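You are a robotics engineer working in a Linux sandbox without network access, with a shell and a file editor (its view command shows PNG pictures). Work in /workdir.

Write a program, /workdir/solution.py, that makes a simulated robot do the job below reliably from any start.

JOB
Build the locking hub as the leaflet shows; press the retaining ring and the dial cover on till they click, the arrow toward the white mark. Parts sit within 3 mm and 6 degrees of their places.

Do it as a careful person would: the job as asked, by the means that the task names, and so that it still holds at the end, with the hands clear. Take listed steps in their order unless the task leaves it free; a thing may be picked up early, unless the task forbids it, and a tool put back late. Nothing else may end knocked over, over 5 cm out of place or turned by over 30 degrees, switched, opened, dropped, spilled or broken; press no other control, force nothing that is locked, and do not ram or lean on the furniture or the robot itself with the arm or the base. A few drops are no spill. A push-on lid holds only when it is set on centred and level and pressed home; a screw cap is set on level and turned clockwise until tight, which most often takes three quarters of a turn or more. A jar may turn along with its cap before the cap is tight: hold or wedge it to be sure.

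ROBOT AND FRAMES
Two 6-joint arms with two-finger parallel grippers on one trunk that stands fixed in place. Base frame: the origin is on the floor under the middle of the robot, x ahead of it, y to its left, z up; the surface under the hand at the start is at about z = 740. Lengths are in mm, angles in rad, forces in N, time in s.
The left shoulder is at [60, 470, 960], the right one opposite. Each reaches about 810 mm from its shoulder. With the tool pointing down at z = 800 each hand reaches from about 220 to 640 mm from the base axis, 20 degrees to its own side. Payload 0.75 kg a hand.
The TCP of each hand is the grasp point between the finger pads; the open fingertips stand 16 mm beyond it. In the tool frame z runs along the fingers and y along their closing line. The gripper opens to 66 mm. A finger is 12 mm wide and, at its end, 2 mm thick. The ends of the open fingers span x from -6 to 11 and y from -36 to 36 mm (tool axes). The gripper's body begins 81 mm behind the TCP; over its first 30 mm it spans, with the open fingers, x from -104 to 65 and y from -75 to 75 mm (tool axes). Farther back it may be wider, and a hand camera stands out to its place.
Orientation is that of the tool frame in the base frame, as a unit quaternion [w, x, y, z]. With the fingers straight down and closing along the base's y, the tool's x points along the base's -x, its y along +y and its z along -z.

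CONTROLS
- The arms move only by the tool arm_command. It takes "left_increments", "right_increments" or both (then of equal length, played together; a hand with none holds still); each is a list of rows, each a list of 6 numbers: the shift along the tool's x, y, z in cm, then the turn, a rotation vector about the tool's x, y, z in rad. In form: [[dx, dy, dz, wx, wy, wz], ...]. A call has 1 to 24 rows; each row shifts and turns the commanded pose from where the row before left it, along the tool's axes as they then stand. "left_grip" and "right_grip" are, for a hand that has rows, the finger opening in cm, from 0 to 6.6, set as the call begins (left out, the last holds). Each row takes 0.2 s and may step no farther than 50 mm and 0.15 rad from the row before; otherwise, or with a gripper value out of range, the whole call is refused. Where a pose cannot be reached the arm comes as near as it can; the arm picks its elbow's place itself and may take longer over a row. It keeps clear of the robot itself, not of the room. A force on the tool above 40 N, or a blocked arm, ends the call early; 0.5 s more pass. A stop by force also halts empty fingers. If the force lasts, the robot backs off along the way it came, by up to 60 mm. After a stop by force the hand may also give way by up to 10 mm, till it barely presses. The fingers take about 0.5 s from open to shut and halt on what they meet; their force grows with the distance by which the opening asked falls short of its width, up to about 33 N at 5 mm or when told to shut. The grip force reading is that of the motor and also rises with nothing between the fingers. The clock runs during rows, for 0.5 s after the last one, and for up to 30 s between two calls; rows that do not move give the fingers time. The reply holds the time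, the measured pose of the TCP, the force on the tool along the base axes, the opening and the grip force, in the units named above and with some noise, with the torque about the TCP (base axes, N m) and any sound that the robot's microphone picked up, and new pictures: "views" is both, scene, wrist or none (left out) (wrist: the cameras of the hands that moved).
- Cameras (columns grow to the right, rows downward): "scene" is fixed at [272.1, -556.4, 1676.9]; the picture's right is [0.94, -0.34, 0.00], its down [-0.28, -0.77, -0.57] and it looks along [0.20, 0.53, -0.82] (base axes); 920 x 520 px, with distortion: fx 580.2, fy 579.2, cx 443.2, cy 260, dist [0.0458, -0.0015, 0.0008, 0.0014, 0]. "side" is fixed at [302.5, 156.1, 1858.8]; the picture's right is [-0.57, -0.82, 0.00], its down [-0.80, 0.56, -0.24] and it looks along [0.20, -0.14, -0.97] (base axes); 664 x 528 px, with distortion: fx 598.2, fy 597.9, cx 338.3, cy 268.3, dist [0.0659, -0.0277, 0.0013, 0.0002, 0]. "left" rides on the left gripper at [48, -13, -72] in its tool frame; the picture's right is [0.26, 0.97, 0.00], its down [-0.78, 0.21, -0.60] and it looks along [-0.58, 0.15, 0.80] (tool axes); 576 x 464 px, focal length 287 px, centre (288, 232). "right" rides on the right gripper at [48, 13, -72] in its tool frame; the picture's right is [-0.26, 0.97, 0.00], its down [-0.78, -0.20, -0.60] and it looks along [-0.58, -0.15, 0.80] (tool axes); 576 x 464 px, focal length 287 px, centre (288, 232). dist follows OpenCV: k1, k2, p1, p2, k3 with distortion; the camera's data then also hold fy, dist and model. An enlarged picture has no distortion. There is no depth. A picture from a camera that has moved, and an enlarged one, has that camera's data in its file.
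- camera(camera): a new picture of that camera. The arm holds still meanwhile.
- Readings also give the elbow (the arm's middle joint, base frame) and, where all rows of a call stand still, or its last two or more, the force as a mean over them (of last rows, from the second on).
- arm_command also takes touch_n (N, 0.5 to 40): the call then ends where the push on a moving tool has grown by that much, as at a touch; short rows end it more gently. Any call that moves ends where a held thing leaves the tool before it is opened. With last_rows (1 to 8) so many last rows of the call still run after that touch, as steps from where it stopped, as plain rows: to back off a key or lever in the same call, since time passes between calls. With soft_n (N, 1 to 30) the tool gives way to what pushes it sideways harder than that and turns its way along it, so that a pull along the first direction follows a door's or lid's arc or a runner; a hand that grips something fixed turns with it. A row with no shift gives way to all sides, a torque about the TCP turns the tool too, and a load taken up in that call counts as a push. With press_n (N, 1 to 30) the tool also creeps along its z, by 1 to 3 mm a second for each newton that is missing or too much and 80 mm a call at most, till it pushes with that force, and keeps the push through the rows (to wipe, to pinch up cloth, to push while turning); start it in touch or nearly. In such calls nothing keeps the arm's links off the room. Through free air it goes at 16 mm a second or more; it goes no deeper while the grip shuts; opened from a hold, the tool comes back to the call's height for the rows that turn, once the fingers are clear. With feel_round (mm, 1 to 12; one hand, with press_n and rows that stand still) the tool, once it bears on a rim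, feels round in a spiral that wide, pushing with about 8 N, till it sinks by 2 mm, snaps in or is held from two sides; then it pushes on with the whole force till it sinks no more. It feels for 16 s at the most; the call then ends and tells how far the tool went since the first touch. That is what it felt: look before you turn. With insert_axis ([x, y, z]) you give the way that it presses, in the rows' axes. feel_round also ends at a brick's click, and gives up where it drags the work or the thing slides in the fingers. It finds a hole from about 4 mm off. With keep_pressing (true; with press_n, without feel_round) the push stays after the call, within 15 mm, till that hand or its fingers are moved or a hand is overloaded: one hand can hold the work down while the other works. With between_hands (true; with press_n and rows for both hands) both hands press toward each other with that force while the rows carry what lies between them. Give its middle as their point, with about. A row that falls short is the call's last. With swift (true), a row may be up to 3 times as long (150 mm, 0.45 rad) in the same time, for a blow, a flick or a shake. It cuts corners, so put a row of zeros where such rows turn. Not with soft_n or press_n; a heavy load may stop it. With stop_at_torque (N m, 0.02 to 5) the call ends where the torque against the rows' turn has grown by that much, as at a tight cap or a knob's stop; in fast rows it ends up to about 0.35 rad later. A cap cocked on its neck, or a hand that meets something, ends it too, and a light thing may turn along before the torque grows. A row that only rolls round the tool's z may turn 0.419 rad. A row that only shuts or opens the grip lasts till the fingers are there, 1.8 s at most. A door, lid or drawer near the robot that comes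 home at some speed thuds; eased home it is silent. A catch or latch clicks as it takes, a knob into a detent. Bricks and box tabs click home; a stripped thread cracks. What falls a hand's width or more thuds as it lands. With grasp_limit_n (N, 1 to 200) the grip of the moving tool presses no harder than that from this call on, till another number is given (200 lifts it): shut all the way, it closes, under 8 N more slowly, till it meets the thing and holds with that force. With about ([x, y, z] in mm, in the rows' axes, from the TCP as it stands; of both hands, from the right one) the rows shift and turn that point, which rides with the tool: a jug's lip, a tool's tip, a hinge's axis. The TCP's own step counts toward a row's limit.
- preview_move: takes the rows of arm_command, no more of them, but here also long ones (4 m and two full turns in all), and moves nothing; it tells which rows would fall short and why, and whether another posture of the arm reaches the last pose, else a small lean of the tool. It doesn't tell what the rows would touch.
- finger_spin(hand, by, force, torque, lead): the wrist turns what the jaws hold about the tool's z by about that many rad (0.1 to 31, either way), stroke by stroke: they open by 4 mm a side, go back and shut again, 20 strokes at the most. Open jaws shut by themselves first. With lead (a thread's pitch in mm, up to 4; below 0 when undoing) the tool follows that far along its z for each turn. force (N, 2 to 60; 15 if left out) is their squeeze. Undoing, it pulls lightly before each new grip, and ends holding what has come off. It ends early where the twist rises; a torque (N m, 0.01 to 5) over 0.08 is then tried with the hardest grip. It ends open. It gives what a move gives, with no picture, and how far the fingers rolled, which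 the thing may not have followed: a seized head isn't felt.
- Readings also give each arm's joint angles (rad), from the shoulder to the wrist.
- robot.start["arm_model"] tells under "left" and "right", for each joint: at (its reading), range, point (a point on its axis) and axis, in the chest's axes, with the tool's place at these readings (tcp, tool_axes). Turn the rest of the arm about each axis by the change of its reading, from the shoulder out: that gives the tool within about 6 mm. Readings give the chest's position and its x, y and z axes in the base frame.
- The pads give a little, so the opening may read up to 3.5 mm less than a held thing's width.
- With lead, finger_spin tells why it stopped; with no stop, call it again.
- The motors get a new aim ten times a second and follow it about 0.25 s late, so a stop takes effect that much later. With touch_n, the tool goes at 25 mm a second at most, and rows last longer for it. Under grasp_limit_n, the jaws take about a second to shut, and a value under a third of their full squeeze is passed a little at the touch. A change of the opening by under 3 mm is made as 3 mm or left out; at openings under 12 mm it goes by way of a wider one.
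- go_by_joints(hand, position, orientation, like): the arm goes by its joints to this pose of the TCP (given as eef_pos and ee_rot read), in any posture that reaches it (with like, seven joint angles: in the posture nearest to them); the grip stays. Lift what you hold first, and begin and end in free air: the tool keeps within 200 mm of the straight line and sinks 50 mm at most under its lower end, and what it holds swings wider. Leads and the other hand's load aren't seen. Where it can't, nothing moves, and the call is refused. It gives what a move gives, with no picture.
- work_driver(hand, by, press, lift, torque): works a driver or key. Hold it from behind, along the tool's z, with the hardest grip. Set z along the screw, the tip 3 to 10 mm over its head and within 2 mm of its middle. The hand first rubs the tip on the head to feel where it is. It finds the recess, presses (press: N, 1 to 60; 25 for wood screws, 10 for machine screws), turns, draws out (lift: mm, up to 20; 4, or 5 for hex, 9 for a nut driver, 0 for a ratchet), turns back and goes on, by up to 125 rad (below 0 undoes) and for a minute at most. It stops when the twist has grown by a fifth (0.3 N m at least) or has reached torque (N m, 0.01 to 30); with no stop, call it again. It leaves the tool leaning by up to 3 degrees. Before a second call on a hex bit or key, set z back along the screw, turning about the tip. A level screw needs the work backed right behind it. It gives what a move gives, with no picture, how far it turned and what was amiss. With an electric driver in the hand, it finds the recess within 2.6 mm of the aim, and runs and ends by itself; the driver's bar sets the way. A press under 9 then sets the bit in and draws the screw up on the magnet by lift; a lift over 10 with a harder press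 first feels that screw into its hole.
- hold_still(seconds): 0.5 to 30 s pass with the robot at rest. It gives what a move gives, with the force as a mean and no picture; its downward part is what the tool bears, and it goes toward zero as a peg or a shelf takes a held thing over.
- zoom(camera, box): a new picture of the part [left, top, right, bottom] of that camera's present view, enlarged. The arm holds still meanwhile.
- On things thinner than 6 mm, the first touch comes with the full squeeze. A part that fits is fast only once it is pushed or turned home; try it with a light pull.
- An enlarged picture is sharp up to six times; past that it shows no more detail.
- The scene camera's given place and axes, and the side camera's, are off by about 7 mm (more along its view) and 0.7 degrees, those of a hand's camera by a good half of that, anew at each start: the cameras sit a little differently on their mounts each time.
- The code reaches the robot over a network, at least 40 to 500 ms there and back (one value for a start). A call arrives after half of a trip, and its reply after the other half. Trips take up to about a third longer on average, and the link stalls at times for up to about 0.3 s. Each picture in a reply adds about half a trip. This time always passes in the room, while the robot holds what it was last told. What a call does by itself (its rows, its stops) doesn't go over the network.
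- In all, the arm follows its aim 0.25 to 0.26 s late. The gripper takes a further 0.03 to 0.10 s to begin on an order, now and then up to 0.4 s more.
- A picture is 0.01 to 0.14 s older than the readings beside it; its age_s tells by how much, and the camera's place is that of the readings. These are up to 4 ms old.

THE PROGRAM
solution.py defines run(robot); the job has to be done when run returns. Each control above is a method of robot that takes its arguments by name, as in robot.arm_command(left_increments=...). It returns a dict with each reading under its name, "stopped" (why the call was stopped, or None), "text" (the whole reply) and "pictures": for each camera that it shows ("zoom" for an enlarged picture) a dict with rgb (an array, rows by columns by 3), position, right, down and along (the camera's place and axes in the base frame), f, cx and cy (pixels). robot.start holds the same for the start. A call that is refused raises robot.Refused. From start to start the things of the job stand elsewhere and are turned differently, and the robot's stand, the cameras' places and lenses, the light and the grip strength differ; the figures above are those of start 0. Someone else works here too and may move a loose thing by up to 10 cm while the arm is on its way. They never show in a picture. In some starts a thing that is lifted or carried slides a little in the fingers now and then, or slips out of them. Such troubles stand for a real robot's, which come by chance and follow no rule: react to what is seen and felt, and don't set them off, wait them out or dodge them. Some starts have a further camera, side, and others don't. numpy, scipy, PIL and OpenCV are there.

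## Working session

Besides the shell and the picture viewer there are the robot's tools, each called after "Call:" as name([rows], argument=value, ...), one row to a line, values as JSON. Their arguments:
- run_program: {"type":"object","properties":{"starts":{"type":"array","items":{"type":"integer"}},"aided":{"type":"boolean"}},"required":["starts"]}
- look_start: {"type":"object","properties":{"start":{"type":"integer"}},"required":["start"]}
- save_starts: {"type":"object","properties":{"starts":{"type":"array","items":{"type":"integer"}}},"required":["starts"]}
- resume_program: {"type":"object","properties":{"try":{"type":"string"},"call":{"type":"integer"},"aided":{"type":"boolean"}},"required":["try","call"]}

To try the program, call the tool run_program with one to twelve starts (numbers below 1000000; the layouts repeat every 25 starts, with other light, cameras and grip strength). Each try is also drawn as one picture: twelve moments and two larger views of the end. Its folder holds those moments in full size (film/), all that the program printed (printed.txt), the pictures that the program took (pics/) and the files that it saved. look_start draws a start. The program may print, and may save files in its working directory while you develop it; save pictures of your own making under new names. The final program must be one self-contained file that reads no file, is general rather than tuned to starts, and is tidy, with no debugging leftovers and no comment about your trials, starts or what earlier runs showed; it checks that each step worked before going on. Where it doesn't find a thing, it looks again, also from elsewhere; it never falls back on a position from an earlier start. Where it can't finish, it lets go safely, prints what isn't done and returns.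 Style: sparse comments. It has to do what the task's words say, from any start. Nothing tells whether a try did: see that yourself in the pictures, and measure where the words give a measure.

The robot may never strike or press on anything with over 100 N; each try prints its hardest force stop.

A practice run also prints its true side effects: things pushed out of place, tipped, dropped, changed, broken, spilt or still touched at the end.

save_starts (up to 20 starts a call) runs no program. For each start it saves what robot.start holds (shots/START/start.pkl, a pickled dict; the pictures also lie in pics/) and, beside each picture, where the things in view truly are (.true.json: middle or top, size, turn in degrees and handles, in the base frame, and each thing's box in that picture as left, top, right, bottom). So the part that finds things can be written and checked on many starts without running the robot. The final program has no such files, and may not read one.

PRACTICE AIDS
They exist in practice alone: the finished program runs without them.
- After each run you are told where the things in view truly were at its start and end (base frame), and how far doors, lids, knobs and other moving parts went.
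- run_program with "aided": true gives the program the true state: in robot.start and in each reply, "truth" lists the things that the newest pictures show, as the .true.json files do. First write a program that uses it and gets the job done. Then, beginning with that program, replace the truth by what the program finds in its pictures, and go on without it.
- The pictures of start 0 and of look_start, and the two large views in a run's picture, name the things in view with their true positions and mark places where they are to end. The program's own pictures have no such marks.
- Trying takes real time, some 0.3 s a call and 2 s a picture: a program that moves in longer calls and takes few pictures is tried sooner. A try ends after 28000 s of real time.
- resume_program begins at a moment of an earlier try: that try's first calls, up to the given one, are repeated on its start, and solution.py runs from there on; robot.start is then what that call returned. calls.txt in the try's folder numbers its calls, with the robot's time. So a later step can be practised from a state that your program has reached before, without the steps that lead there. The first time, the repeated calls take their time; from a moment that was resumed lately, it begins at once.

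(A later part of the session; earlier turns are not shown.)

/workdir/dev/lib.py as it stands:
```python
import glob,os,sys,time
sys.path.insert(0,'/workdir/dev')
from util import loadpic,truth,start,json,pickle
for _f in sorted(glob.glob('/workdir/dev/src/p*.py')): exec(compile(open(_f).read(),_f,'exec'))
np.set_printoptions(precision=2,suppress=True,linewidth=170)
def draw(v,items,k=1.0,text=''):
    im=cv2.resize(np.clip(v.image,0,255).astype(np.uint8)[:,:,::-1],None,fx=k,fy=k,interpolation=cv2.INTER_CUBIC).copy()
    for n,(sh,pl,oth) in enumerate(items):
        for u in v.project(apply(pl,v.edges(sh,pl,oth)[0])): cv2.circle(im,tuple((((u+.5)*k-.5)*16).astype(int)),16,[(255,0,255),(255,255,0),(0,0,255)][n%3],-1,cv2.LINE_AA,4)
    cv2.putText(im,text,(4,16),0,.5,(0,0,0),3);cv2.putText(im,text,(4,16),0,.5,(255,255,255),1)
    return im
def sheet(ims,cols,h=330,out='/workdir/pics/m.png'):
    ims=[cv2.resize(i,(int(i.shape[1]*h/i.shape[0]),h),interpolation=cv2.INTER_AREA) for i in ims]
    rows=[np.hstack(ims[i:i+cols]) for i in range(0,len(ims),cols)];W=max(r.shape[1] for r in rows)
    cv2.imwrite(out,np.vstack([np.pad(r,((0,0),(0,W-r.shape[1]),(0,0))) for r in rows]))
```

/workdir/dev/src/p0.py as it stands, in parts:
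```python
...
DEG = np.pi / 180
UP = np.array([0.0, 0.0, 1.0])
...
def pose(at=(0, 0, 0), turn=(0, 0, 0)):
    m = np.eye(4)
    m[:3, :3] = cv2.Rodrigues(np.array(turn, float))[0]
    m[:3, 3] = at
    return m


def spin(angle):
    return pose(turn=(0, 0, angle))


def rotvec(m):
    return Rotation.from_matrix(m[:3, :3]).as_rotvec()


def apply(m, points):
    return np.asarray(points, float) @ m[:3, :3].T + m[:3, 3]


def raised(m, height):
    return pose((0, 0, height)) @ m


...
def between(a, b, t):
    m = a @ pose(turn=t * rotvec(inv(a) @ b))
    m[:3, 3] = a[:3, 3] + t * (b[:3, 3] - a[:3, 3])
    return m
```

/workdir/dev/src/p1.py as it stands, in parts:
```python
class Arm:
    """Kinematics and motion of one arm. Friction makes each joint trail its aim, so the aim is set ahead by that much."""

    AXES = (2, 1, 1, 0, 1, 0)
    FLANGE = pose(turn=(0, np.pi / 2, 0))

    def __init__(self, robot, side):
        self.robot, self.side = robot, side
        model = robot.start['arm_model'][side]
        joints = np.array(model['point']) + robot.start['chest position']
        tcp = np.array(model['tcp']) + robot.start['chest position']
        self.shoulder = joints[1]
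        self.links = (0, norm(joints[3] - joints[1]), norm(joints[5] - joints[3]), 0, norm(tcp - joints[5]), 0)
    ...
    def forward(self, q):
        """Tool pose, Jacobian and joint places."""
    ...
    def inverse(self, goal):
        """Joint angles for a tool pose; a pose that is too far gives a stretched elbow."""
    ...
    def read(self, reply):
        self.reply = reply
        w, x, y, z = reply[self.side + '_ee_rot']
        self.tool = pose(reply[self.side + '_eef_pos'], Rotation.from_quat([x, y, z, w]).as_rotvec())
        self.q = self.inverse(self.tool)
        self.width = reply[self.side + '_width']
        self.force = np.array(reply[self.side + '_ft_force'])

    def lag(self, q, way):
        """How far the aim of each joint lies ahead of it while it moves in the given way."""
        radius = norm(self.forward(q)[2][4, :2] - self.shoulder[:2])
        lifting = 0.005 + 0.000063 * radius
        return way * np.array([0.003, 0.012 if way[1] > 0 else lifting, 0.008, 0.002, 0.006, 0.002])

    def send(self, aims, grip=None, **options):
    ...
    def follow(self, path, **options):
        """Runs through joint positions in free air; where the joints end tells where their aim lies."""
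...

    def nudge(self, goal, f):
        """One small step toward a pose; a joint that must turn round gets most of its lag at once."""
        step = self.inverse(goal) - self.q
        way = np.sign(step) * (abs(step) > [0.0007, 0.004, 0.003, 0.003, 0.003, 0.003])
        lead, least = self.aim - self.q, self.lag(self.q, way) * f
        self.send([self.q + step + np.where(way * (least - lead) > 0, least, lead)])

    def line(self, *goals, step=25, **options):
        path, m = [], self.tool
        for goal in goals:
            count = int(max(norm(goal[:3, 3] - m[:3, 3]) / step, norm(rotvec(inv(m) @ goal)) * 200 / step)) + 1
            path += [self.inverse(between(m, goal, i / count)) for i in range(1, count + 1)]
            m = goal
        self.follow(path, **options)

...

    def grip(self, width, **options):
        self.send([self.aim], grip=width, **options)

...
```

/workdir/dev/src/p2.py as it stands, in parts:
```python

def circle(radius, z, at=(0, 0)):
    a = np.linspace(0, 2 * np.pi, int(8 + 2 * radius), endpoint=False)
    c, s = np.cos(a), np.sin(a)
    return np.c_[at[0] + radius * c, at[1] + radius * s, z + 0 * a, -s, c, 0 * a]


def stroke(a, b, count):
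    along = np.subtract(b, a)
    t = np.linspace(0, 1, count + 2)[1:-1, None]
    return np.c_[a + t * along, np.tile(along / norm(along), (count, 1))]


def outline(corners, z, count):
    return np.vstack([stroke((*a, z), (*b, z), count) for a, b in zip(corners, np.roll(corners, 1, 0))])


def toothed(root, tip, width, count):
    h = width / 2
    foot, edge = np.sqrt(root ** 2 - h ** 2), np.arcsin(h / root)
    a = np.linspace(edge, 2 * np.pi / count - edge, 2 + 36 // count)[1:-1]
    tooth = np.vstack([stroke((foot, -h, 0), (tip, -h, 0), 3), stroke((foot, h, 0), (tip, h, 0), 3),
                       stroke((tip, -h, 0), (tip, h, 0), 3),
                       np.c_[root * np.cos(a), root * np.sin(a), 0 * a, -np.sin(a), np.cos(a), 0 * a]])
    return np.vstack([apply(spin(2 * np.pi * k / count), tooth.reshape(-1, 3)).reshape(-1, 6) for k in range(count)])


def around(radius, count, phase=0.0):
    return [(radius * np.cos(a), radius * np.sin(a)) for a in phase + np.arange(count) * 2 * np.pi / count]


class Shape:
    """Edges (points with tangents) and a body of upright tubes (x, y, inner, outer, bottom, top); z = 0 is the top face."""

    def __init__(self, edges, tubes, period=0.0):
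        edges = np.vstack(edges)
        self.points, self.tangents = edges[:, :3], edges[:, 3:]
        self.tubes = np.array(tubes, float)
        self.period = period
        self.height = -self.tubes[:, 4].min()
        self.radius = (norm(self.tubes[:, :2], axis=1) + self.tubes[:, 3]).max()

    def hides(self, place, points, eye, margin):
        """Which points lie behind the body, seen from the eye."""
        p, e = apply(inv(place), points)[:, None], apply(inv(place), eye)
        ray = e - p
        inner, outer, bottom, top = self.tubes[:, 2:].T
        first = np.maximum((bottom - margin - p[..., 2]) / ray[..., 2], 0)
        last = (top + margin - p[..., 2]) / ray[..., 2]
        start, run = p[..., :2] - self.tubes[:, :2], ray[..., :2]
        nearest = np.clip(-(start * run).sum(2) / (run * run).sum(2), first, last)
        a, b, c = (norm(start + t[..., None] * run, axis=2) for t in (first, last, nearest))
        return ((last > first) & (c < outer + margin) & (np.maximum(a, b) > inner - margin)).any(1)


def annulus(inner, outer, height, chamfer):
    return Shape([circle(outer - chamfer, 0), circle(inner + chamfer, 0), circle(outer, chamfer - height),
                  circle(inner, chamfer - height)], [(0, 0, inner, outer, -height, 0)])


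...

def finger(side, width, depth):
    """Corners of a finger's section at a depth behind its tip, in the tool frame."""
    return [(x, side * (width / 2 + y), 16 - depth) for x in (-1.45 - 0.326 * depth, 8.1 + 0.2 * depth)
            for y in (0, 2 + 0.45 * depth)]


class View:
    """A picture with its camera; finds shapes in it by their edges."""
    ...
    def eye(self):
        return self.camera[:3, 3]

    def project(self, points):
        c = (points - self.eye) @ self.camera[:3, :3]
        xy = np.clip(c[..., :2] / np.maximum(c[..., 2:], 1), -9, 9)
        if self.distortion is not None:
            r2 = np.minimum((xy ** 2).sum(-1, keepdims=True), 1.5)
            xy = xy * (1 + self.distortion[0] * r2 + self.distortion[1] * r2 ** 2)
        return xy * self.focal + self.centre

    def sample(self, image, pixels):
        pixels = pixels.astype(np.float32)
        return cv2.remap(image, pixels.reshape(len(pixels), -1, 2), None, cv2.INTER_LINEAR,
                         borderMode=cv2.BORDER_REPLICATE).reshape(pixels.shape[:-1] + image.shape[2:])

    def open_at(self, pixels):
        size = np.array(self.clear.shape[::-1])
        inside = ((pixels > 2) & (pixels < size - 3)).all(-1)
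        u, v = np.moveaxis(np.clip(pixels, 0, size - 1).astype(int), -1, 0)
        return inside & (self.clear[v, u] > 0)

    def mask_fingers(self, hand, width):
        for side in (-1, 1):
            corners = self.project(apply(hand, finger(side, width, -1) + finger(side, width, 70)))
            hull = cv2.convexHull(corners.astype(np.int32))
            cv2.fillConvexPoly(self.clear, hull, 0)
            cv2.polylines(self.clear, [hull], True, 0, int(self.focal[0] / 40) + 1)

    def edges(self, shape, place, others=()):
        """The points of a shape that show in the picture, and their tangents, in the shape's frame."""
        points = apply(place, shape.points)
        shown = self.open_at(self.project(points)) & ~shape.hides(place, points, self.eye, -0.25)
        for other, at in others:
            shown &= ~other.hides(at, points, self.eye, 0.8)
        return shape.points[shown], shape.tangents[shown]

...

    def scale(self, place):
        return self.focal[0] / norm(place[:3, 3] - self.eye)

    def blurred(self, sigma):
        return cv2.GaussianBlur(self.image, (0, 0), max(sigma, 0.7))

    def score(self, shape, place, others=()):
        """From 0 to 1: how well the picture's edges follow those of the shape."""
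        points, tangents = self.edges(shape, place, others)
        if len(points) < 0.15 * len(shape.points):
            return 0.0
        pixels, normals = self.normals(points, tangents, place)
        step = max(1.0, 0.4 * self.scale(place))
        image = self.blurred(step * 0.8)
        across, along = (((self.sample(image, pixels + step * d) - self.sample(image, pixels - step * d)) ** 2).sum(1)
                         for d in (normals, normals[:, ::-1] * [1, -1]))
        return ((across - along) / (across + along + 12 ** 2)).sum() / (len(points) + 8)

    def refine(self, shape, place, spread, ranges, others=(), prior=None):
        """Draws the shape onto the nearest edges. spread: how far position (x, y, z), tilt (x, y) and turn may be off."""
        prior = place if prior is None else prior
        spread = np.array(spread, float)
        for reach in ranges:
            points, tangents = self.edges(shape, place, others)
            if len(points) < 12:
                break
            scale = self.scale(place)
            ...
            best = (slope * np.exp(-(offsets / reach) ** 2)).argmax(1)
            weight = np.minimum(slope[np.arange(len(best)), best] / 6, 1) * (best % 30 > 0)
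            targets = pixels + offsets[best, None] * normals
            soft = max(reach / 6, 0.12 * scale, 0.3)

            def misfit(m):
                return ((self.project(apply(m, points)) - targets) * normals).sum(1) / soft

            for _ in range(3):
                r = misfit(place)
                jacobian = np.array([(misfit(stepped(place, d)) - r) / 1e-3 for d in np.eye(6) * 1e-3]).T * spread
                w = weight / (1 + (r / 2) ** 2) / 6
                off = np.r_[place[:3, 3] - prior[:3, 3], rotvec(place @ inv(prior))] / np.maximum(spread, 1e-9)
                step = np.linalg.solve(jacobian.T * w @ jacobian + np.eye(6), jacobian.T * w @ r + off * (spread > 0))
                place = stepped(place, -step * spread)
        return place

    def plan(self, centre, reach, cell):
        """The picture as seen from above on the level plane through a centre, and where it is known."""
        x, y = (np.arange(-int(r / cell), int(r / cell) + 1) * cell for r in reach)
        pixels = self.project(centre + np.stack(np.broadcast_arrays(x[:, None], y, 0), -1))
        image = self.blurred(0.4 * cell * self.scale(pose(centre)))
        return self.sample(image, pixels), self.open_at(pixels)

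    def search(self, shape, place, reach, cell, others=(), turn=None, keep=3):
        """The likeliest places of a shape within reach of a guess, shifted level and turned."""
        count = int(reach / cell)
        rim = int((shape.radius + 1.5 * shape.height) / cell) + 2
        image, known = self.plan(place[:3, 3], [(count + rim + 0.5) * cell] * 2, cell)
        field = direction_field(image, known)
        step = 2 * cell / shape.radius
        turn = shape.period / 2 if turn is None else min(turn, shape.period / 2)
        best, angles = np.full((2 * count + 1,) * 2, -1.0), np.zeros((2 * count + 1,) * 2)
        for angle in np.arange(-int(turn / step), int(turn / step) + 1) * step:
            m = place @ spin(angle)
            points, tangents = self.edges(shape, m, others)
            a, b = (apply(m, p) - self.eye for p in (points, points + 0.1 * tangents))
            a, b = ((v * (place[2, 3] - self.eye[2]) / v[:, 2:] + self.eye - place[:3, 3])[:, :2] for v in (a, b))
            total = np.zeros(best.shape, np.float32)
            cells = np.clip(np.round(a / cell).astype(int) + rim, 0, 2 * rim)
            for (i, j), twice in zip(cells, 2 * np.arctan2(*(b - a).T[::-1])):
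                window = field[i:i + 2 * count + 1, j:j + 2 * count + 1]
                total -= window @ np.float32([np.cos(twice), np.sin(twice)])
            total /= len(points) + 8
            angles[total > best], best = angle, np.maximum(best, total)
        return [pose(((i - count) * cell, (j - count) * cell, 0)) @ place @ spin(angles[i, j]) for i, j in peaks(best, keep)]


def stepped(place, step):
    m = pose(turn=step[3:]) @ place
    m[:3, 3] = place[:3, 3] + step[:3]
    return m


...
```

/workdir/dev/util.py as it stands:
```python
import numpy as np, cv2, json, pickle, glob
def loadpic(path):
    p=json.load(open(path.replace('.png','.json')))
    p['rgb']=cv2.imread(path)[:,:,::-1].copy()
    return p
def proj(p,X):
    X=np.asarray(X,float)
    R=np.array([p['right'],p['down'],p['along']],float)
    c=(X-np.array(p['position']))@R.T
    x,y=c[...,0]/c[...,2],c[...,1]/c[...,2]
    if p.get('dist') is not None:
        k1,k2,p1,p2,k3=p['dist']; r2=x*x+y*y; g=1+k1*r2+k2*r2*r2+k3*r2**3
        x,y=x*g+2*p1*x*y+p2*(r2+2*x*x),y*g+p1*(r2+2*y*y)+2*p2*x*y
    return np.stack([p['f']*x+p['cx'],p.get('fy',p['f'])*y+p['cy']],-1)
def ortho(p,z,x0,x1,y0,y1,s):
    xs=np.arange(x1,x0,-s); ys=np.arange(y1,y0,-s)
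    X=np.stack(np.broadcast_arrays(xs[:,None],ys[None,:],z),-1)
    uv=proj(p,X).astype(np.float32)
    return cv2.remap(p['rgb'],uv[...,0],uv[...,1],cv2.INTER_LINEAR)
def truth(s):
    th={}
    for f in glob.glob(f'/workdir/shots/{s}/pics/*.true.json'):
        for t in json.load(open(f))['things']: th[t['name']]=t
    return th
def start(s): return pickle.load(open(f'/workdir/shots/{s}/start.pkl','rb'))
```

View /workdir/pics/m.png

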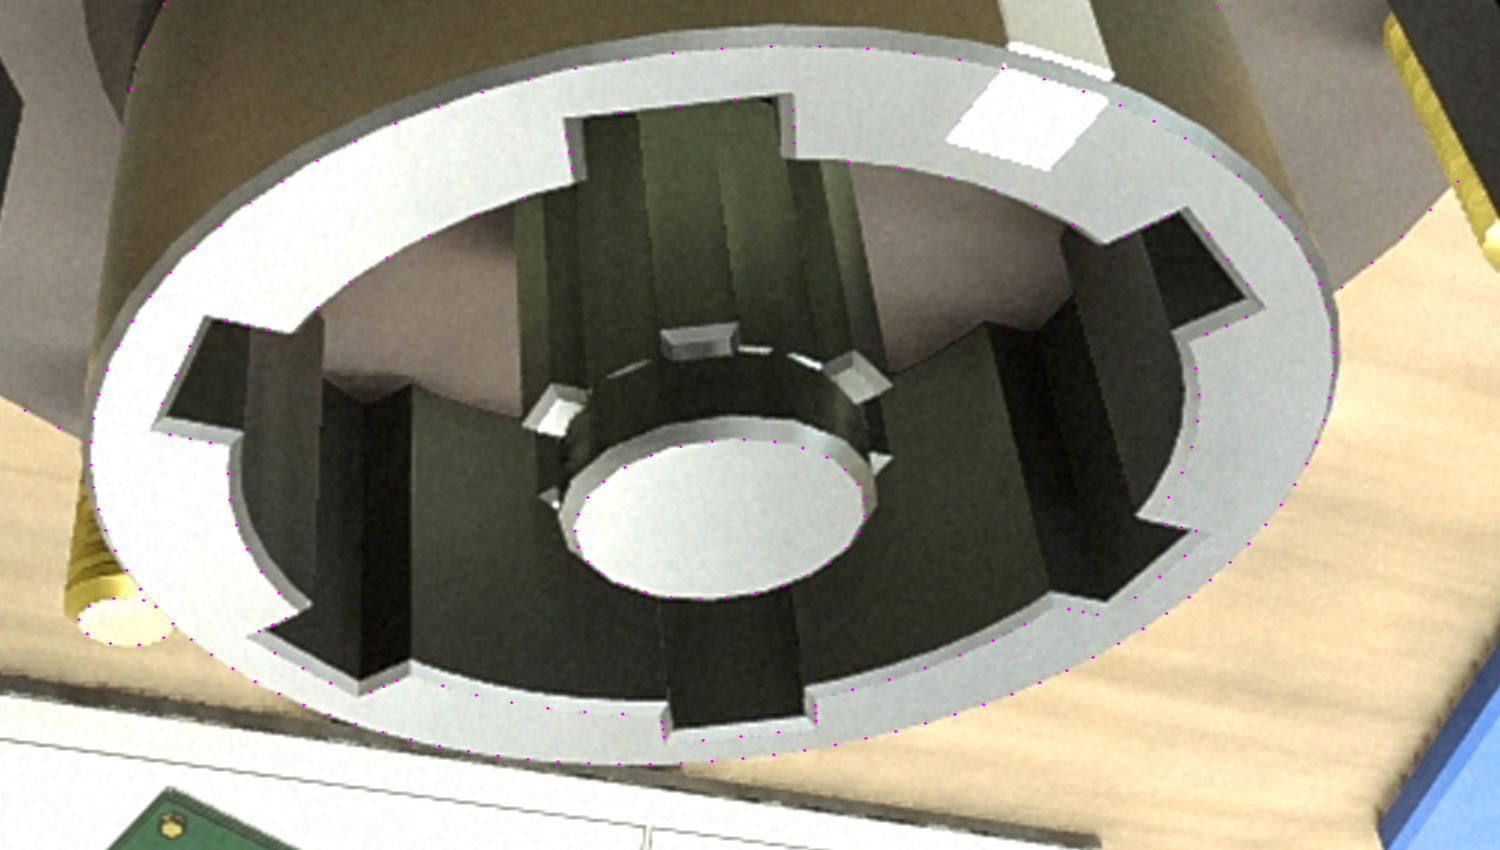

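```bash
cd /workdir/dev; python3 - <<'E'
s=open('src/p2.py').read()
a=s.index("def circle(");b=s.index("def around(")
s=s[:a]+'''def circle(radius, z, at=(0, 0)):
    a = np.linspace(0, 2 * np.pi, int(8 + 2 * round(radius / 5) * 5), endpoint=False)
    c, s = np.cos(a), np.sin(a)
    return np.c_[at[0] + radius * c, at[1] + radius * s, z + 0 * a, -s, c, 0 * a, 0 * a]


def stroke(a, b, count):
    along = np.subtract(b, a)
    t = np.linspace(0, 1, count + 2)[1:-1, None]
    return np.c_[a + t * along, np.tile(along / norm(along), (count, 1)), 0 * t]


def polyline(corners, z, count):
    return np.vstack([stroke((*a, z), (*b, z), count) for a, b in zip(corners, corners[1:])])


def toothed(root, tip, width, count):
    h = width / 2
    foot, edge = np.sqrt(root ** 2 - h ** 2), np.arcsin(h / root)
    a = np.linspace(edge, 2 * np.pi / count - edge, 2 + 36 // count)[1:-1]
    tooth = np.vstack([polyline([(foot, -h), (tip, -h), (tip, h), (foot, h)], 0, 3),
                       np.c_[root * np.cos(a), root * np.sin(a), 0 * a, -np.sin(a), np.cos(a), 0 * a, 0 * a]])
    turns = [spin(2 * np.pi * k / count) for k in range(count)]
    return np.vstack([np.c_[apply(m, tooth[:, :3]), apply(m, tooth[:, 3:6]), tooth[:, 6]] for m in turns])


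def bevelled(wall, size):
    """The top edge of a wall with a chamfer; the size is below zero for the wall of a hole."""
    outward = np.cross(wall[:, 3:6], UP)
    return np.c_[wall[:, :3] - size * outward, wall[:, 3:6] * np.sign(size), np.full(len(wall), abs(size))]


'''+s[b:]
s=s.replace('''    """Edges (points with tangents) and a body of upright tubes (x, y, inner, outer, bottom, top); z = 0 is the top face."""
''','''    """Edges (point, tangent, chamfer) and a body of upright tubes (x, y, inner, outer, bottom, top); z = 0 is the top face."""
''')
s=s.replace('''        edges = np.vstack(edges)
        self.points, self.tangents = edges[:, :3], edges[:, 3:]
''','''        self.edges = np.vstack(edges)
''')
s=s.replace('''    return Shape([circle(outer - chamfer, 0), circle(inner + chamfer, 0), circle(outer, chamfer - height),
                  circle(inner, chamfer - height)], [(0, 0, inner, outer, -height, 0)])''','''    return Shape([bevelled(circle(outer, 0), chamfer), bevelled(circle(inner, 0), -chamfer),
                  circle(outer, chamfer - height), circle(inner, chamfer - height)], [(0, 0, inner, outer, -height, 0)])''')
a=s.index("STUDS =");b=s.index("def finger(")
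s=s[:a]+'''STUDS = around(81, 8, -7.5 * DEG)
HUB = Shape([bevelled(circle(50, 0), 0.8), bevelled(toothed(38, 43.6, 13.2, 6), -0.8), bevelled(circle(12.4, 3.5), 0.8),
             circle(50, -32.6)], [(0, 0, 38, 50, -33, 0), (0, 0, 0, 12.4, -34, 3.5)], 60 * DEG)
WASHER = annulus(16.6, 27, 4, 0.3)
GEAR = Shape([bevelled(toothed(22, 25.6, 5.4, 12), 0.4), bevelled(toothed(13, 15.7, 7, 6), -0.4)],
             [(0, 0, 13, 25.5, -26, 0)], 60 * DEG)
RING = annulus(13.3, 20, 5, 0.4)
RETURN_SPRING = annulus(28.7, 31.4, 14, 0.2)
CLUTCH = Shape([bevelled(toothed(37, 42.5, 11.5, 6), 0.4), bevelled(toothed(23, 26.5, 7, 12), -0.4)],
               [(0, 0, 23, 37.5, -12, 0)] + [(x, y, 0, 6.5, -12, 0) for x, y in around(38, 6)], 60 * DEG)
CUP = Shape([bevelled(circle(31, 0), 0.8), circle(31, -15.5), bevelled(circle(12, 10), 1.5)],
            [(0, 0, 0, 31, -16, 0), (0, 0, 0, 12, 0, 10)])
DIAL_SPRING = annulus(12.6, 14.9, 12, 0.2)
COVER = Shape([circle(46, 0), circle(50, -3), circle(50, -26.8), circle(27.7, 0.3),
               polyline([(26.1, 6.2), (-26.1, 6.2), (-26.1, -6.2), (26.1, -6.2), (26.1, 6.2)], 18.1, 10)],
              [(0, 0, 0, 50, -27, -3), (0, 0, 0, 46, -4, 0), (0, 0, 0, 37, -34, -27)]
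              + [(x, 0, 0, 6.4, 0, 18) for x in range(-21, 22, 7)], np.pi)


'''+s[b:]
a=s.index("    def edges(self");b=s.index("    def scale(")
s=s[:a]+'''    def shown(self, shape, place, others=()):
        """The edges of a shape that are in sight."""
        points = apply(place, shape.edges[:, :3])
        seen = self.open_at(self.project(points)) & ~shape.hides(place, points, self.eye, -0.25)
        for other, at in others:
            seen &= ~other.hides(at, points, self.eye, 0.8)
        return seen

    def trace(self, edges, place):
        """Where edges lie in the picture, their normals there, and how wide their chamfers show along these."""
        points, tangents = edges[:, :3], edges[:, 3:6]
        outward = np.cross(tangents, UP)
        pixels = self.project(apply(place, points))
        along = self.project(apply(place, points + 0.1 * tangents)) - pixels
        normals = along[:, ::-1] * [1, -1] / (norm(along, axis=1, keepdims=True) + 1e-9)
        foot = self.project(apply(place, points + edges[:, 6:] * (outward - UP))) - pixels
        facing = ((apply(inv(place), self.eye) - points) * (outward + UP)).sum(1) > 0
        return pixels, normals, (foot * normals).sum(1) * facing

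'''+s[b:]
a=s.index("        points, tangents = self.edges(shape, place, others)\n        if len(points) < 0.15");b=s.index("    def refine(")
s=s[:a]+'''        edges = shape.edges[self.shown(shape, place, others)]
        if len(edges) < 0.15 * len(shape.edges):
            return 0.0
        pixels, normals, band = self.trace(edges, place)
        pixels = np.stack([pixels, pixels + band[:, None] * normals], 1)
        step = max(1.0, 0.35 * self.scale(place))
        image = self.blurred(step * 0.8)
        across, along = (((self.sample(image, pixels + step * d) - self.sample(image, pixels - step * d)) ** 2).sum(2)
                         for d in (normals[:, None], normals[:, None, ::-1] * [1, -1]))
        merit = (across - along) / (across + along + 12 ** 2)
        return merit[np.arange(len(edges)), (across + along).argmax(1)].sum() / (len(edges) + 8)

    def nearest_edges(self, pixels, normals, band, reach):
        """Along each normal, where the clearest edge near the expected one is, and how clear it is."""
        offsets = band[:, None] / 2 + (reach + abs(band[:, None]) / 2) * np.linspace(-1, 1, 41)
        line = pixels[:, None] + offsets[..., None] * normals[:, None]
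        sigma = max(reach / 7, 0.7)
        slope = norm(np.gradient(self.sample(self.blurred(sigma), line), axis=1), axis=2)
        slope *= self.open_at(line) * sigma / (offsets[:, 1:2] - offsets[:, :1])
        beyond = np.maximum(abs(offsets - band[:, None] / 2) - abs(band[:, None]) / 2, 0)
        crest = np.pad((slope[:, 1:-1] >= slope[:, 2:]) & (slope[:, 1:-1] > slope[:, :-2]), ((0, 0), (1, 1)))
        best = np.arange(len(line)), (crest * slope * np.exp(-(beyond / reach) ** 2)).argmax(1)
        return line[best], np.minimum((crest * slope)[best] / 6, 1)

'''+s[b:]
a=s.index("            points, tangents = self.edges(shape, place, others)\n            if len(points) < 12");b=s.index("            for _ in range(3):")
s=s[:a]+'''            edges = shape.edges[self.shown(shape, place, others)]
            if len(edges) < 12:
                break
            scale = self.scale(place)
            reach = max(reach * scale, 1.5)
            pixels, normals, band = self.trace(edges, place)
            targets, weight = self.nearest_edges(pixels, normals, band, reach)
            soft = max(reach / 6, 0.12 * scale, 0.3)

            def misfit(m):
                return ((targets - self.project(apply(m, edges[:, :3]))) * normals).sum(1) / soft

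'''+s[b:]
s=s.replace("                w = weight / (1","                r = off_bevel(r, band / soft, max(reach / 3, 1.5) / soft)\n                w = weight / (1")
s=s.replace("def stepped(",'''def off_bevel(offset, band, blur):
    """Offsets from the nearer edge of a chamfer, or from its middle where the two blur into one."""
    nearer = np.where(abs(offset - band) < abs(offset), offset - band, offset)
    return np.where(abs(band) > blur, nearer, offset - band / 2)


def stepped(''')
s=s.replace('''            points, tangents = self.edges(shape, m, others)
            a, b = (apply(m, p) - self.eye for p in (points, points + 0.1 * tangents))''','''            edges = shape.edges[self.shown(shape, m, others)]
            a, b = (apply(m, edges[:, :3] + ahead * edges[:, 3:6]) - self.eye for ahead in (0, 0.1))''').replace("total /= len(points) + 8","total /= len(edges) + 8")
open('src/p2.py','w').write(s)
s=open('lib.py').read().replace("v.edges(sh,pl,oth)[0]","sh.edges[v.shown(sh,pl,oth),:3]");open('lib.py','w').write(s)
E
cat > dims.py <<'E'
from lib import *
from scipy.optimize import least_squares
def fitdims(views,places,make,d,free,ranges=(1.5,1,.7,.5,.4,.4),others=None):
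    d=np.array(d,float);places=list(places)
    for reach in ranges:
        obs=[];sh=make(d)
        for n,(v,m) in enumerate(zip(views,places)):
            ok=v.shown(sh,m,others[n] if others else ());sc=v.scale(m);L=max(reach*sc,1.5)
            px,nn,band=v.trace(sh.edges[ok],m);t,w=v.nearest_edges(px,nn,band,L);o=((t-px)*nn).sum(1)
            f=np.where(abs(band)>max(L/3,1.5),abs(o-band)<abs(o),.5)
            obs.append((ok,t,nn,np.sqrt(w)/sc,f))
        def res(x):
            e=d.copy();e[free]+=x[:len(free)];P=make(e).edges;r=[x*1e-2]
            for i,(v,m,(ok,t,nn,w,f)) in enumerate(zip(views,places,obs)):
                px,_,band=v.trace(P[ok],stepped(m,x[len(free)+6*i:][:6]))
                r.append(w*(((t-px)*nn).sum(1)-f*band))
            return np.concatenate(r)
        r=least_squares(res,np.zeros(len(free)+6*len(views)),loss='cauchy',f_scale=max(.1,reach/6),max_nfev=6,x_scale='jac')
        d[free]+=r.x[:len(free)];places=[stepped(m,r.x[len(free)+6*i:][:6]) for i,m in enumerate(places)]
    return d,places,np.median(abs(r.fun))
MAKE={
 'hub':(lambda d:Shape([bevelled(circle(50,0),d[0]),bevelled(toothed(d[1],d[2],d[3],6),-d[4]),bevelled(circle(d[5],d[6]),d[7]),circle(50,d[8]),circle(d[9],d[10])]+[bevelled(circle(d[11],d[12],a),d[13]) for a in around(d[14],8,-7.5*DEG)],[(0,0,d[1],50,d[8],0),(0,0,0,d[5],-34,d[6]),(0,0,0,43,-60,-34)]+[(x,y,0,d[11],-60,d[12]) for x,y in around(d[14],8,-7.5*DEG)],60*DEG),[.8,38,43.6,13.2,.8,12.4,3.5,.8,-32.6,96.4,-55.4,6.2,-23,1.2,81]),
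 'clutch':(lambda d:Shape([bevelled(toothed(d[0],42.5,d[1],6),d[2]),bevelled(toothed(d[3],d[4],d[5],12),-d[6])],CLUTCH.tubes,60*DEG),[37.2,11.7,.5,22.7,26.3,6.6,.5]),
 'gear':(lambda d:Shape([bevelled(toothed(d[0],25.5,d[1],12),d[2]),bevelled(toothed(d[3],d[4],d[5],6),-d[6])],GEAR.tubes,60*DEG),[21.9,5.3,.4,12.8,15.5,6.6,.4]),
 'washer':(lambda d:Shape([bevelled(circle(27,0),d[0]),bevelled(circle(d[1],0),-d[2]),circle(27,d[3]),circle(d[1],d[4])],[(0,0,d[1],27,-4,0)]),[.3,16.4,.6,-3.7,-3.5]),
 'ring':(lambda d:Shape([bevelled(circle(20,0),d[0]),bevelled(circle(d[1],0),-d[2]),circle(20,d[3]),circle(d[1],d[4])],[(0,0,d[1],20,-5,0)]),[.3,13.2,.8,-4.7,-4.3]),
 'cup':(lambda d:Shape([bevelled(circle(31,0),d[0]),circle(31,d[1]),bevelled(circle(d[2],d[3]),d[4])],[(0,0,0,31,-16,0),(0,0,0,d[2],0,d[3]-d[4])]),[.8,-15.5,12,10,1.5]),
 'rspring':(lambda d:Shape([bevelled(circle(31.5,0),d[0]),bevelled(circle(d[1],0),-d[2]),circle(31.5,d[3]),circle(d[1],d[4])],[(0,0,d[1],31.5,-14,0)]),[.2,28.9,.2,-13.7,-13.7]),
 'dspring':(lambda d:Shape([bevelled(circle(15,0),d[0]),bevelled(circle(d[1],0),-d[2]),circle(15,d[3]),circle(d[1],d[4])],[(0,0,d[1],15,-12,0)]),[.2,12.7,.2,-11.7,-11.7]),
}
E
cat > t2.py <<'E'
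from dims import *
T=truth(0);out=[]
Z=lambda n:View(loadpic(f'/workdir/runs/006_start0/pics/{n:03d}_zoom.png'))
for k,ns,name,dz in [('hub',[68,72],None,0),('clutch',[21,26],'clutch ring',6),('gear',[98,102],'drive gear',13),('washer',[79,84],'thrust washer',2),('ring',[89,93],'retaining ring',2.5),('cup',[31,35],'cam cup',3),('rspring',[49,54],'return spring',7),('dspring',[40,45],'dial spring',6)]:
    make,d=MAKE[k];sh=make(d);V=[Z(n) for n in ns];P=[]
    if k=='hub': V=V[:1]+[View(loadpic(f'/workdir/runs/003_start0/pics/{n}_right.png')) for n in ('111','118','121')]
    c=pose(np.array(T[name]['middle'] if 'middle' in T[name] else T[name]['centre'])+[0,0,dz],(-.25,-.12,0) if k=='gear' else (0,0,0)) if name else pose([559,-47,830],(0,0,30*DEG))
    for v in V:
        R=[v.refine(sh,m,[10,10,10,.08,.08,.2*(sh.period>0)],[4,3,2,1.3,1,.7,.5]) for m in v.search(sh,c,20,1,turn=None if name else .05)]
        P.append(max(R,key=lambda m:v.score(sh,m)))
    d,P,e=fitdims(V,P,make,d,list(range(len(d))));print(k,d,round(e,3),[((m-c)[:3,3],round(float(v.score(make(d),m)),2)) for v,m in zip(V,P)])
E
python3 t2.py
```

```text
Traceback (most recent call last):
  File "/workdir/dev/t2.py", line 11, in <module>
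    d,P,e=fitdims(V,P,make,d,list(range(len(d))));print(k,d,round(e,3),[((m-c)[:3,3],round(float(v.score(make(d),m)),2)) for v,m in zip(V,P)])
          ~~~~~~~^^^^^^^^^^^^^^^^^^^^^^^^^^^^^^^^
  File "/workdir/dev/dims.py", line 18, in fitdims
    r=least_squares(res,np.zeros(len(free)+6*len(views)),loss='cauchy',f_scale=max(.1,reach/6),max_nfev=6,x_scale='jac')
  File "/workdir/dev/dims.py", line 15, in res
    px,_,band=v.trace(P[ok],stepped(m,x[len(free)+6*i:][:6]))
                      ~^^^^
IndexError: boolean index did not match indexed array along axis 0; size of axis is 686 but size of corresponding boolean axis is 676
```

```bash
cd /workdir/dev; python3 - <<'E'
s=open('dims.py').read()
s=s.replace("def fitdims(",'''def circle(r,z,at=(0,0)):
    a=np.linspace(0,2*np.pi,12 if at[0] else 70,endpoint=False);c,s=np.cos(a),np.sin(a)
    return np.c_[at[0]+r*c,at[1]+r*s,z+0*a,-s,c,0*a,0*a]
def fitdims(''',1);open('dims.py','w').write(s)
E
python3 t2.py
```

```text
hub [  0.85  37.9   43.45  12.98   0.88  12.73   3.49   1.08 -32.17  96.63 -55.73   6.84 -22.96   1.82  81.07] 0.061 [(array([-0.64, -0.97,  1.52]), 0.88), (array([-1.31, -1.11,  0.47]), 0.81), (array([-0.03, -0.72,  1.14]), 0.77), (array([-0.81, -0.4 ,  1.11]), 0.76)]
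clutch [37.26 11.66  0.69 22.74 26.36  6.48  0.69] 0.033 [(array([ 1.17, -0.32,  2.36]), 0.92), (array([-3.36,  3.64,  3.76]), 0.87)]
gear [21.94  5.05  0.67 13.01 15.7   6.97  0.68] 0.038 [(array([-3.3 ,  3.12,  2.88]), 0.82), (array([-1.21, 13.85,  0.09]), 0.8)]
washer [ 0.13 16.24  0.78 -4.03 -3.28] 0.039 [(array([ 0.6 , -0.98, -1.8 ]), 0.93), (array([4.06, 8.5 , 0.13]), 0.92)]
ring [ 0.3  13.13  0.81 -4.78 -4.3 ] 0.031 [(array([1.21, 1.79, 0.4 ]), 0.93), (array([3.5 , 8.04, 1.18]), 0.91)]
cup [  0.2  -15.    11.83  10.68   1.47] 0.041 [(array([ 2.07, -0.14,  1.6 ]), 0.82), (array([-2.56,  4.43,  3.57]), 0.82)]
rspring [  0.19  29.     0.16 -12.89 -13.18] 0.058 [(array([0.64, 4.22, 0.73]), 0.88), (array([-2.8 ,  5.57,  0.47]), 0.79)]
dspring [  0.06  13.04   0.04 -11.3  -11.32] 0.022 [(array([0.88, 2.93, 1.35]), 0.93), (array([-2.88,  4.34,  2.71]), 0.9)]
```

```bash
cd /workdir/dev; python3 - <<'E'
s=open('src/p2.py').read()
a=s.index("def annulus(");b=s.index("COVER =")
s=s[:a]+'''def annulus(inner, outer, height, inner_chamfer=0.1, outer_chamfer=0.1, foot=0.0):
    return Shape([bevelled(circle(outer, 0), outer_chamfer), bevelled(circle(inner, 0), -inner_chamfer),
                  circle(outer, foot + outer_chamfer - height), circle(inner, foot + inner_chamfer - height)],
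                 [(0, 0, inner, outer, -height, 0)])


STUDS = around(81.1, 8, -7.5 * DEG)
HUB = Shape([bevelled(circle(50, 0), 0.85), bevelled(toothed(37.9, 43.45, 13, 6), -0.85), circle(50, -32.2),
             bevelled(circle(12.7, 3.5), 1.1)], [(0, 0, 37.9, 50, -33, 0), (0, 0, 0, 12.7, -33, 3.5)], 60 * DEG)
WASHER = annulus(16.25, 27, 4, 0.8)
GEAR = Shape([bevelled(toothed(21.95, 25.5, 5.05, 12), 0.7), bevelled(toothed(13, 15.7, 7, 6), -0.7)],
             [(0, 0, 13, 25.5, -26, 0)], 60 * DEG)
RING = annulus(13.1, 20, 5, 0.8, 0.3)
RETURN_SPRING = annulus(29, 31.5, 14, foot=0.8)
CLUTCH = Shape([bevelled(toothed(37.25, 42.5, 11.65, 6), 0.7), bevelled(toothed(22.75, 26.35, 6.5, 12), -0.7)],
               [(0, 0, 22.7, 37.3, -12, 0)] + [(x, y, 0, 6.2, -12, 0) for x, y in around(37.5, 6)], 60 * DEG)
CUP = Shape([bevelled(circle(31, 0), 0.5), circle(31, -15.2), bevelled(circle(11.9, 10.3), 1.5)],
            [(0, 0, 0, 31, -16, 0), (0, 0, 0, 11.9, 0, 9)])
DIAL_SPRING = annulus(13, 15, 12, foot=0.6)
'''+s[b:]
open('src/p2.py','w').write(s)
E
cat > src/p3.py <<'E'

FINGER_EDGES = Shape([np.vstack([stroke(finger(side, 66, 0)[k], finger(side, 66, 27)[k], 16) for k in (0, 3)]
                                + [stroke(finger(side, 66, 0)[0], finger(side, 66, 0)[2], 12)]) for side in (-1, 1)],
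                     [(0, 0, 0, 0, -99, -99)])
BODY = [(x, y, z) for x in np.linspace(-104, 65, 7) for y in np.linspace(-75, 75, 7) for z in (-81, -111)]


def gripper_points(width):
    return np.array(BODY + [p for side in (-1, 1) for depth in (0, 5, 10, 20, 35, 50, 70) for p in finger(side, width, depth)])


class Hand(Arm):
    """An arm with its camera. The hand truly lies at the read tool pose times the sag, which is learnt from level things."""

    def __init__(self, robot, side):
        super().__init__(robot, side)
        self.sag = np.eye(4)
        self.lens = View(robot.start['pictures'][side], inv(self.tool))
        self.mount = None
        self.held = None

    @property
    def at(self):
        return self.tool @ self.sag

    def correction(self):
        return self.at @ pose((0, 0, 0) if self.mount is None else self.mount) @ inv(self.tool)

    def look(self, points=None):
        """A new view from the hand's camera, enlarged to the given points."""
        if points is None:
            picture = self.robot.camera(camera=self.side)['pictures'][self.side]
        else:
            picture = self.robot.zoom(camera=self.side, box=self.lens.box(apply(inv(self.correction() @ self.tool), points)))
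            picture = picture['pictures']['zoom']
        if self.mount is None:
            self.calibrate(picture)
        view = View(picture, self.correction())
        view.mask_fingers(self.at, self.width)
        return view

    def calibrate(self, picture):
        """Finds where the camera sits on its mount from the outline of the open fingers."""
        view = View(picture, inv(self.tool))
        view.image = np.dstack([3 * np.clip(view.image.max(2), 25, 75)] * 3)
        fits = [view.refine(FINGER_EDGES, pose(shift), (5, 5, 5, 0, 0, 0), (8, 6, 4, 3, 2, 1, 0.7, 0.7))
                for shift in [(0, 0, 0), (4, 0, 3), (-4, 0, -3), (0, 4, 0), (0, -4, 0)]]
        best = max(fits, key=lambda m: view.score(FINGER_EDGES, m))
        if self.width > 65 and view.score(FINGER_EDGES, best) > 0.6:
            self.mount = -best[:3, 3]

    def level_by(self, place, view):
        """Takes a thing that was seen as truly level, corrects the sag, and returns its corrected place."""
        centre = pose(self.at[:3, 3])
        turn = centre @ pose(turn=np.cross(place[:3, 2], UP)) @ inv(centre)
        self.sag = inv(self.tool) @ turn @ self.at
        view.camera = turn @ view.camera
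        return turn @ place

    def aimed(self, goal):
        return goal @ inv(self.sag)

    def move(self, *goals, **options):
        self.line(*[self.within_reach(self.aimed(goal)) for goal in goals], **options)

    def offset(self, goal):
        return self.aimed(goal)[:3, 3] - self.tool[:3, 3]

    def align(self, goal, within=0.5, slack=4.0):
        """Brings the hand level with a goal; it may end lower by the slack."""
        for attempt in range(3):
            if attempt or norm(self.offset(goal)) > 6 or self.offset(goal)[2] > slack / 2:
                self.move(raised(goal, 9), raised(goal, 2), step=10)
            for _ in range(8):
                error = self.offset(goal)
                askew = norm(rotvec(inv(self.at) @ goal))
                if error[2] > slack:
                    break
                if norm(error[:2]) < within and error[2] > -3 and askew < 0.012:
                    return
                step = between(self.tool, self.aimed(goal), 0.7 if askew > 0.01 else 0.25)
                step[:3, 3] = self.tool[:3, 3] + (0.8 * error[0], 0.8 * error[1], min(0, error[2] + 1))
                self.nudge(step)
            within *= 1.4

E
python3 - <<'E'
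s=open('src/p1.py').read()
s=s.replace("def nudge(self, goal, f):","def nudge(self, goal):").replace("self.lag(self.q, way) * f","self.lag(self.q, way) * (0.5, 0.7, 0.4, 0, 0.4, 0)")
a=s.index("    def line(self");b=s.index("    def grip(")
s=s[:a]+'''    def straight(self, start, goal, step=25):
        count = int(max(norm(goal[:3, 3] - start[:3, 3]), 250 * norm(rotvec(inv(start) @ goal))) / step) + 1
        return [self.inverse(between(start, goal, i / count)) for i in range(1, count + 1)]

    def line(self, *goals, step=25, **options):
        self.follow([q for a, b in zip((self.tool,) + goals, goals) for q in self.straight(a, b, step)], **options)

    def within_reach(self, goal):
        """The pose, drawn back toward the shoulder if it lies too far."""
        d = goal[:3, 3] - self.links[4] * goal[:3, 2] - self.shoulder
        most = np.sqrt(max((self.links[1] + self.links[2] - 5) ** 2 - d[2] ** 2, 1))
        return pose((*(d[:2] * min(0, most / norm(d[:2]) - 1)), 0)) @ goal

    def shift(self, *steps, **options):
        """Moves the aim by steps (shift, turn in the base frame) and leaves it to the joints to give way."""
        jacobian, aims = self.forward(self.q)[1], [self.aim]
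        for step in steps:
            aims.append(aims[-1] + np.linalg.solve(jacobian, step))
        self.send(aims[1:], **options)

    def lower(self, distance, overshoot=4.0):
        """Goes straight down; tells whether it got there."""
        goal = self.tool[2, 3] - distance
        lead = self.aim - self.q
        self.send([self.aim + (0, max(0, 0.008 - lead[1]), 0, 0, 0, 0)]) if lead[1] < 0 else None
        behind = 0
        while self.tool[2, 3] > goal + 0.4:
            if behind > overshoot:
                return False
            before = self.tool[2, 3]
            step = np.clip(0.8 * (before - goal), 1, 4)
            self.shift(*[(0, 0, -step / 2, 0, 0, 0)] * 2)
            behind = max(0, 0.85 * behind + step - (before - self.tool[2, 3]))
            if self.reply['stopped']:
                return False
        return True

    def press(self, force):
        """Sets the aim ahead so that the tool pushes straight down with about this force."""
        missing = np.array([0, 0, force]) - self.mean_force()
        self.send([self.aim - self.forward(self.q)[1][:3].T @ (missing * (0.5, 0.5, 0.8)) / self.STIFFNESS] * 4)

    def mean_force(self):
        return np.array(self.reply.get(self.side + '_mean force', self.force))

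'''+s[b:]
s=s.replace("    FLANGE =","    STIFFNESS = np.array([80, 115, 150, 60, 60, 20]) * 1000.0\n    FLANGE =")
open('src/p1.py','w').write(s)
s=open('src/p2.py').read()
s=s.replace("    def mask_fingers(",'''    def box(self, points):
        """A box for an enlarged picture that holds the points."""
        size = np.array(self.clear.shape[::-1])
        pixels = np.clip(self.project(np.asarray(points)), 0, size)
        half = size / 2 * np.clip((np.ptp(pixels, axis=0) / size).max(), 0.17, 1)
        middle = np.clip((pixels.max(0) + pixels.min(0)) / 2, half, size - half)
        return [int(x) for x in (*(middle - half), *(middle + half))]

    def mask_fingers(''')
s=s.replace("    def plan(self",'''    def locate(self, shape, guess, reach, spread, others=(), turn=None, heights=(0,)):
        """The best place of a shape near a guess, and its score."""
        best = 0.0, guess
        spread = (*spread[:3], spread[3], spread[3], 0.1 * (shape.period > 0))
        for cell in (0.7, 1.5):
            cell = max(cell, 0.8 / self.scale(guess), reach / 70)
            for height in heights:
                for place in self.search(shape, raised(guess, height), reach, cell, others, turn):
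                    place = self.refine(shape, place, spread, (3.5 * cell, 2.5 * cell, 1.7 * cell), others)
                    if self.score(shape, place, others) > best[0] - 0.25:
                        place = self.refine(shape, place, spread, (1.5, 1, 0.7, 0.5, 0.4), others)
                        best = max(best, (self.score(shape, place, others), place), key=lambda found: found[0])
                if best[0] > 0.7:
                    return best
        return best

    def plan(self''')
s=s.replace("    def hides(self",'''    def hull(self, place, margin=0.0):
        """Points round the body."""
        return apply(place, [(x, y, z) for x, y in around(self.radius + margin, 12) for z in (-self.height, self.tubes[:, 5].max())])

    def hides(self''')
open('src/p2.py','w').write(s)
E
```

```text
(no output)
```

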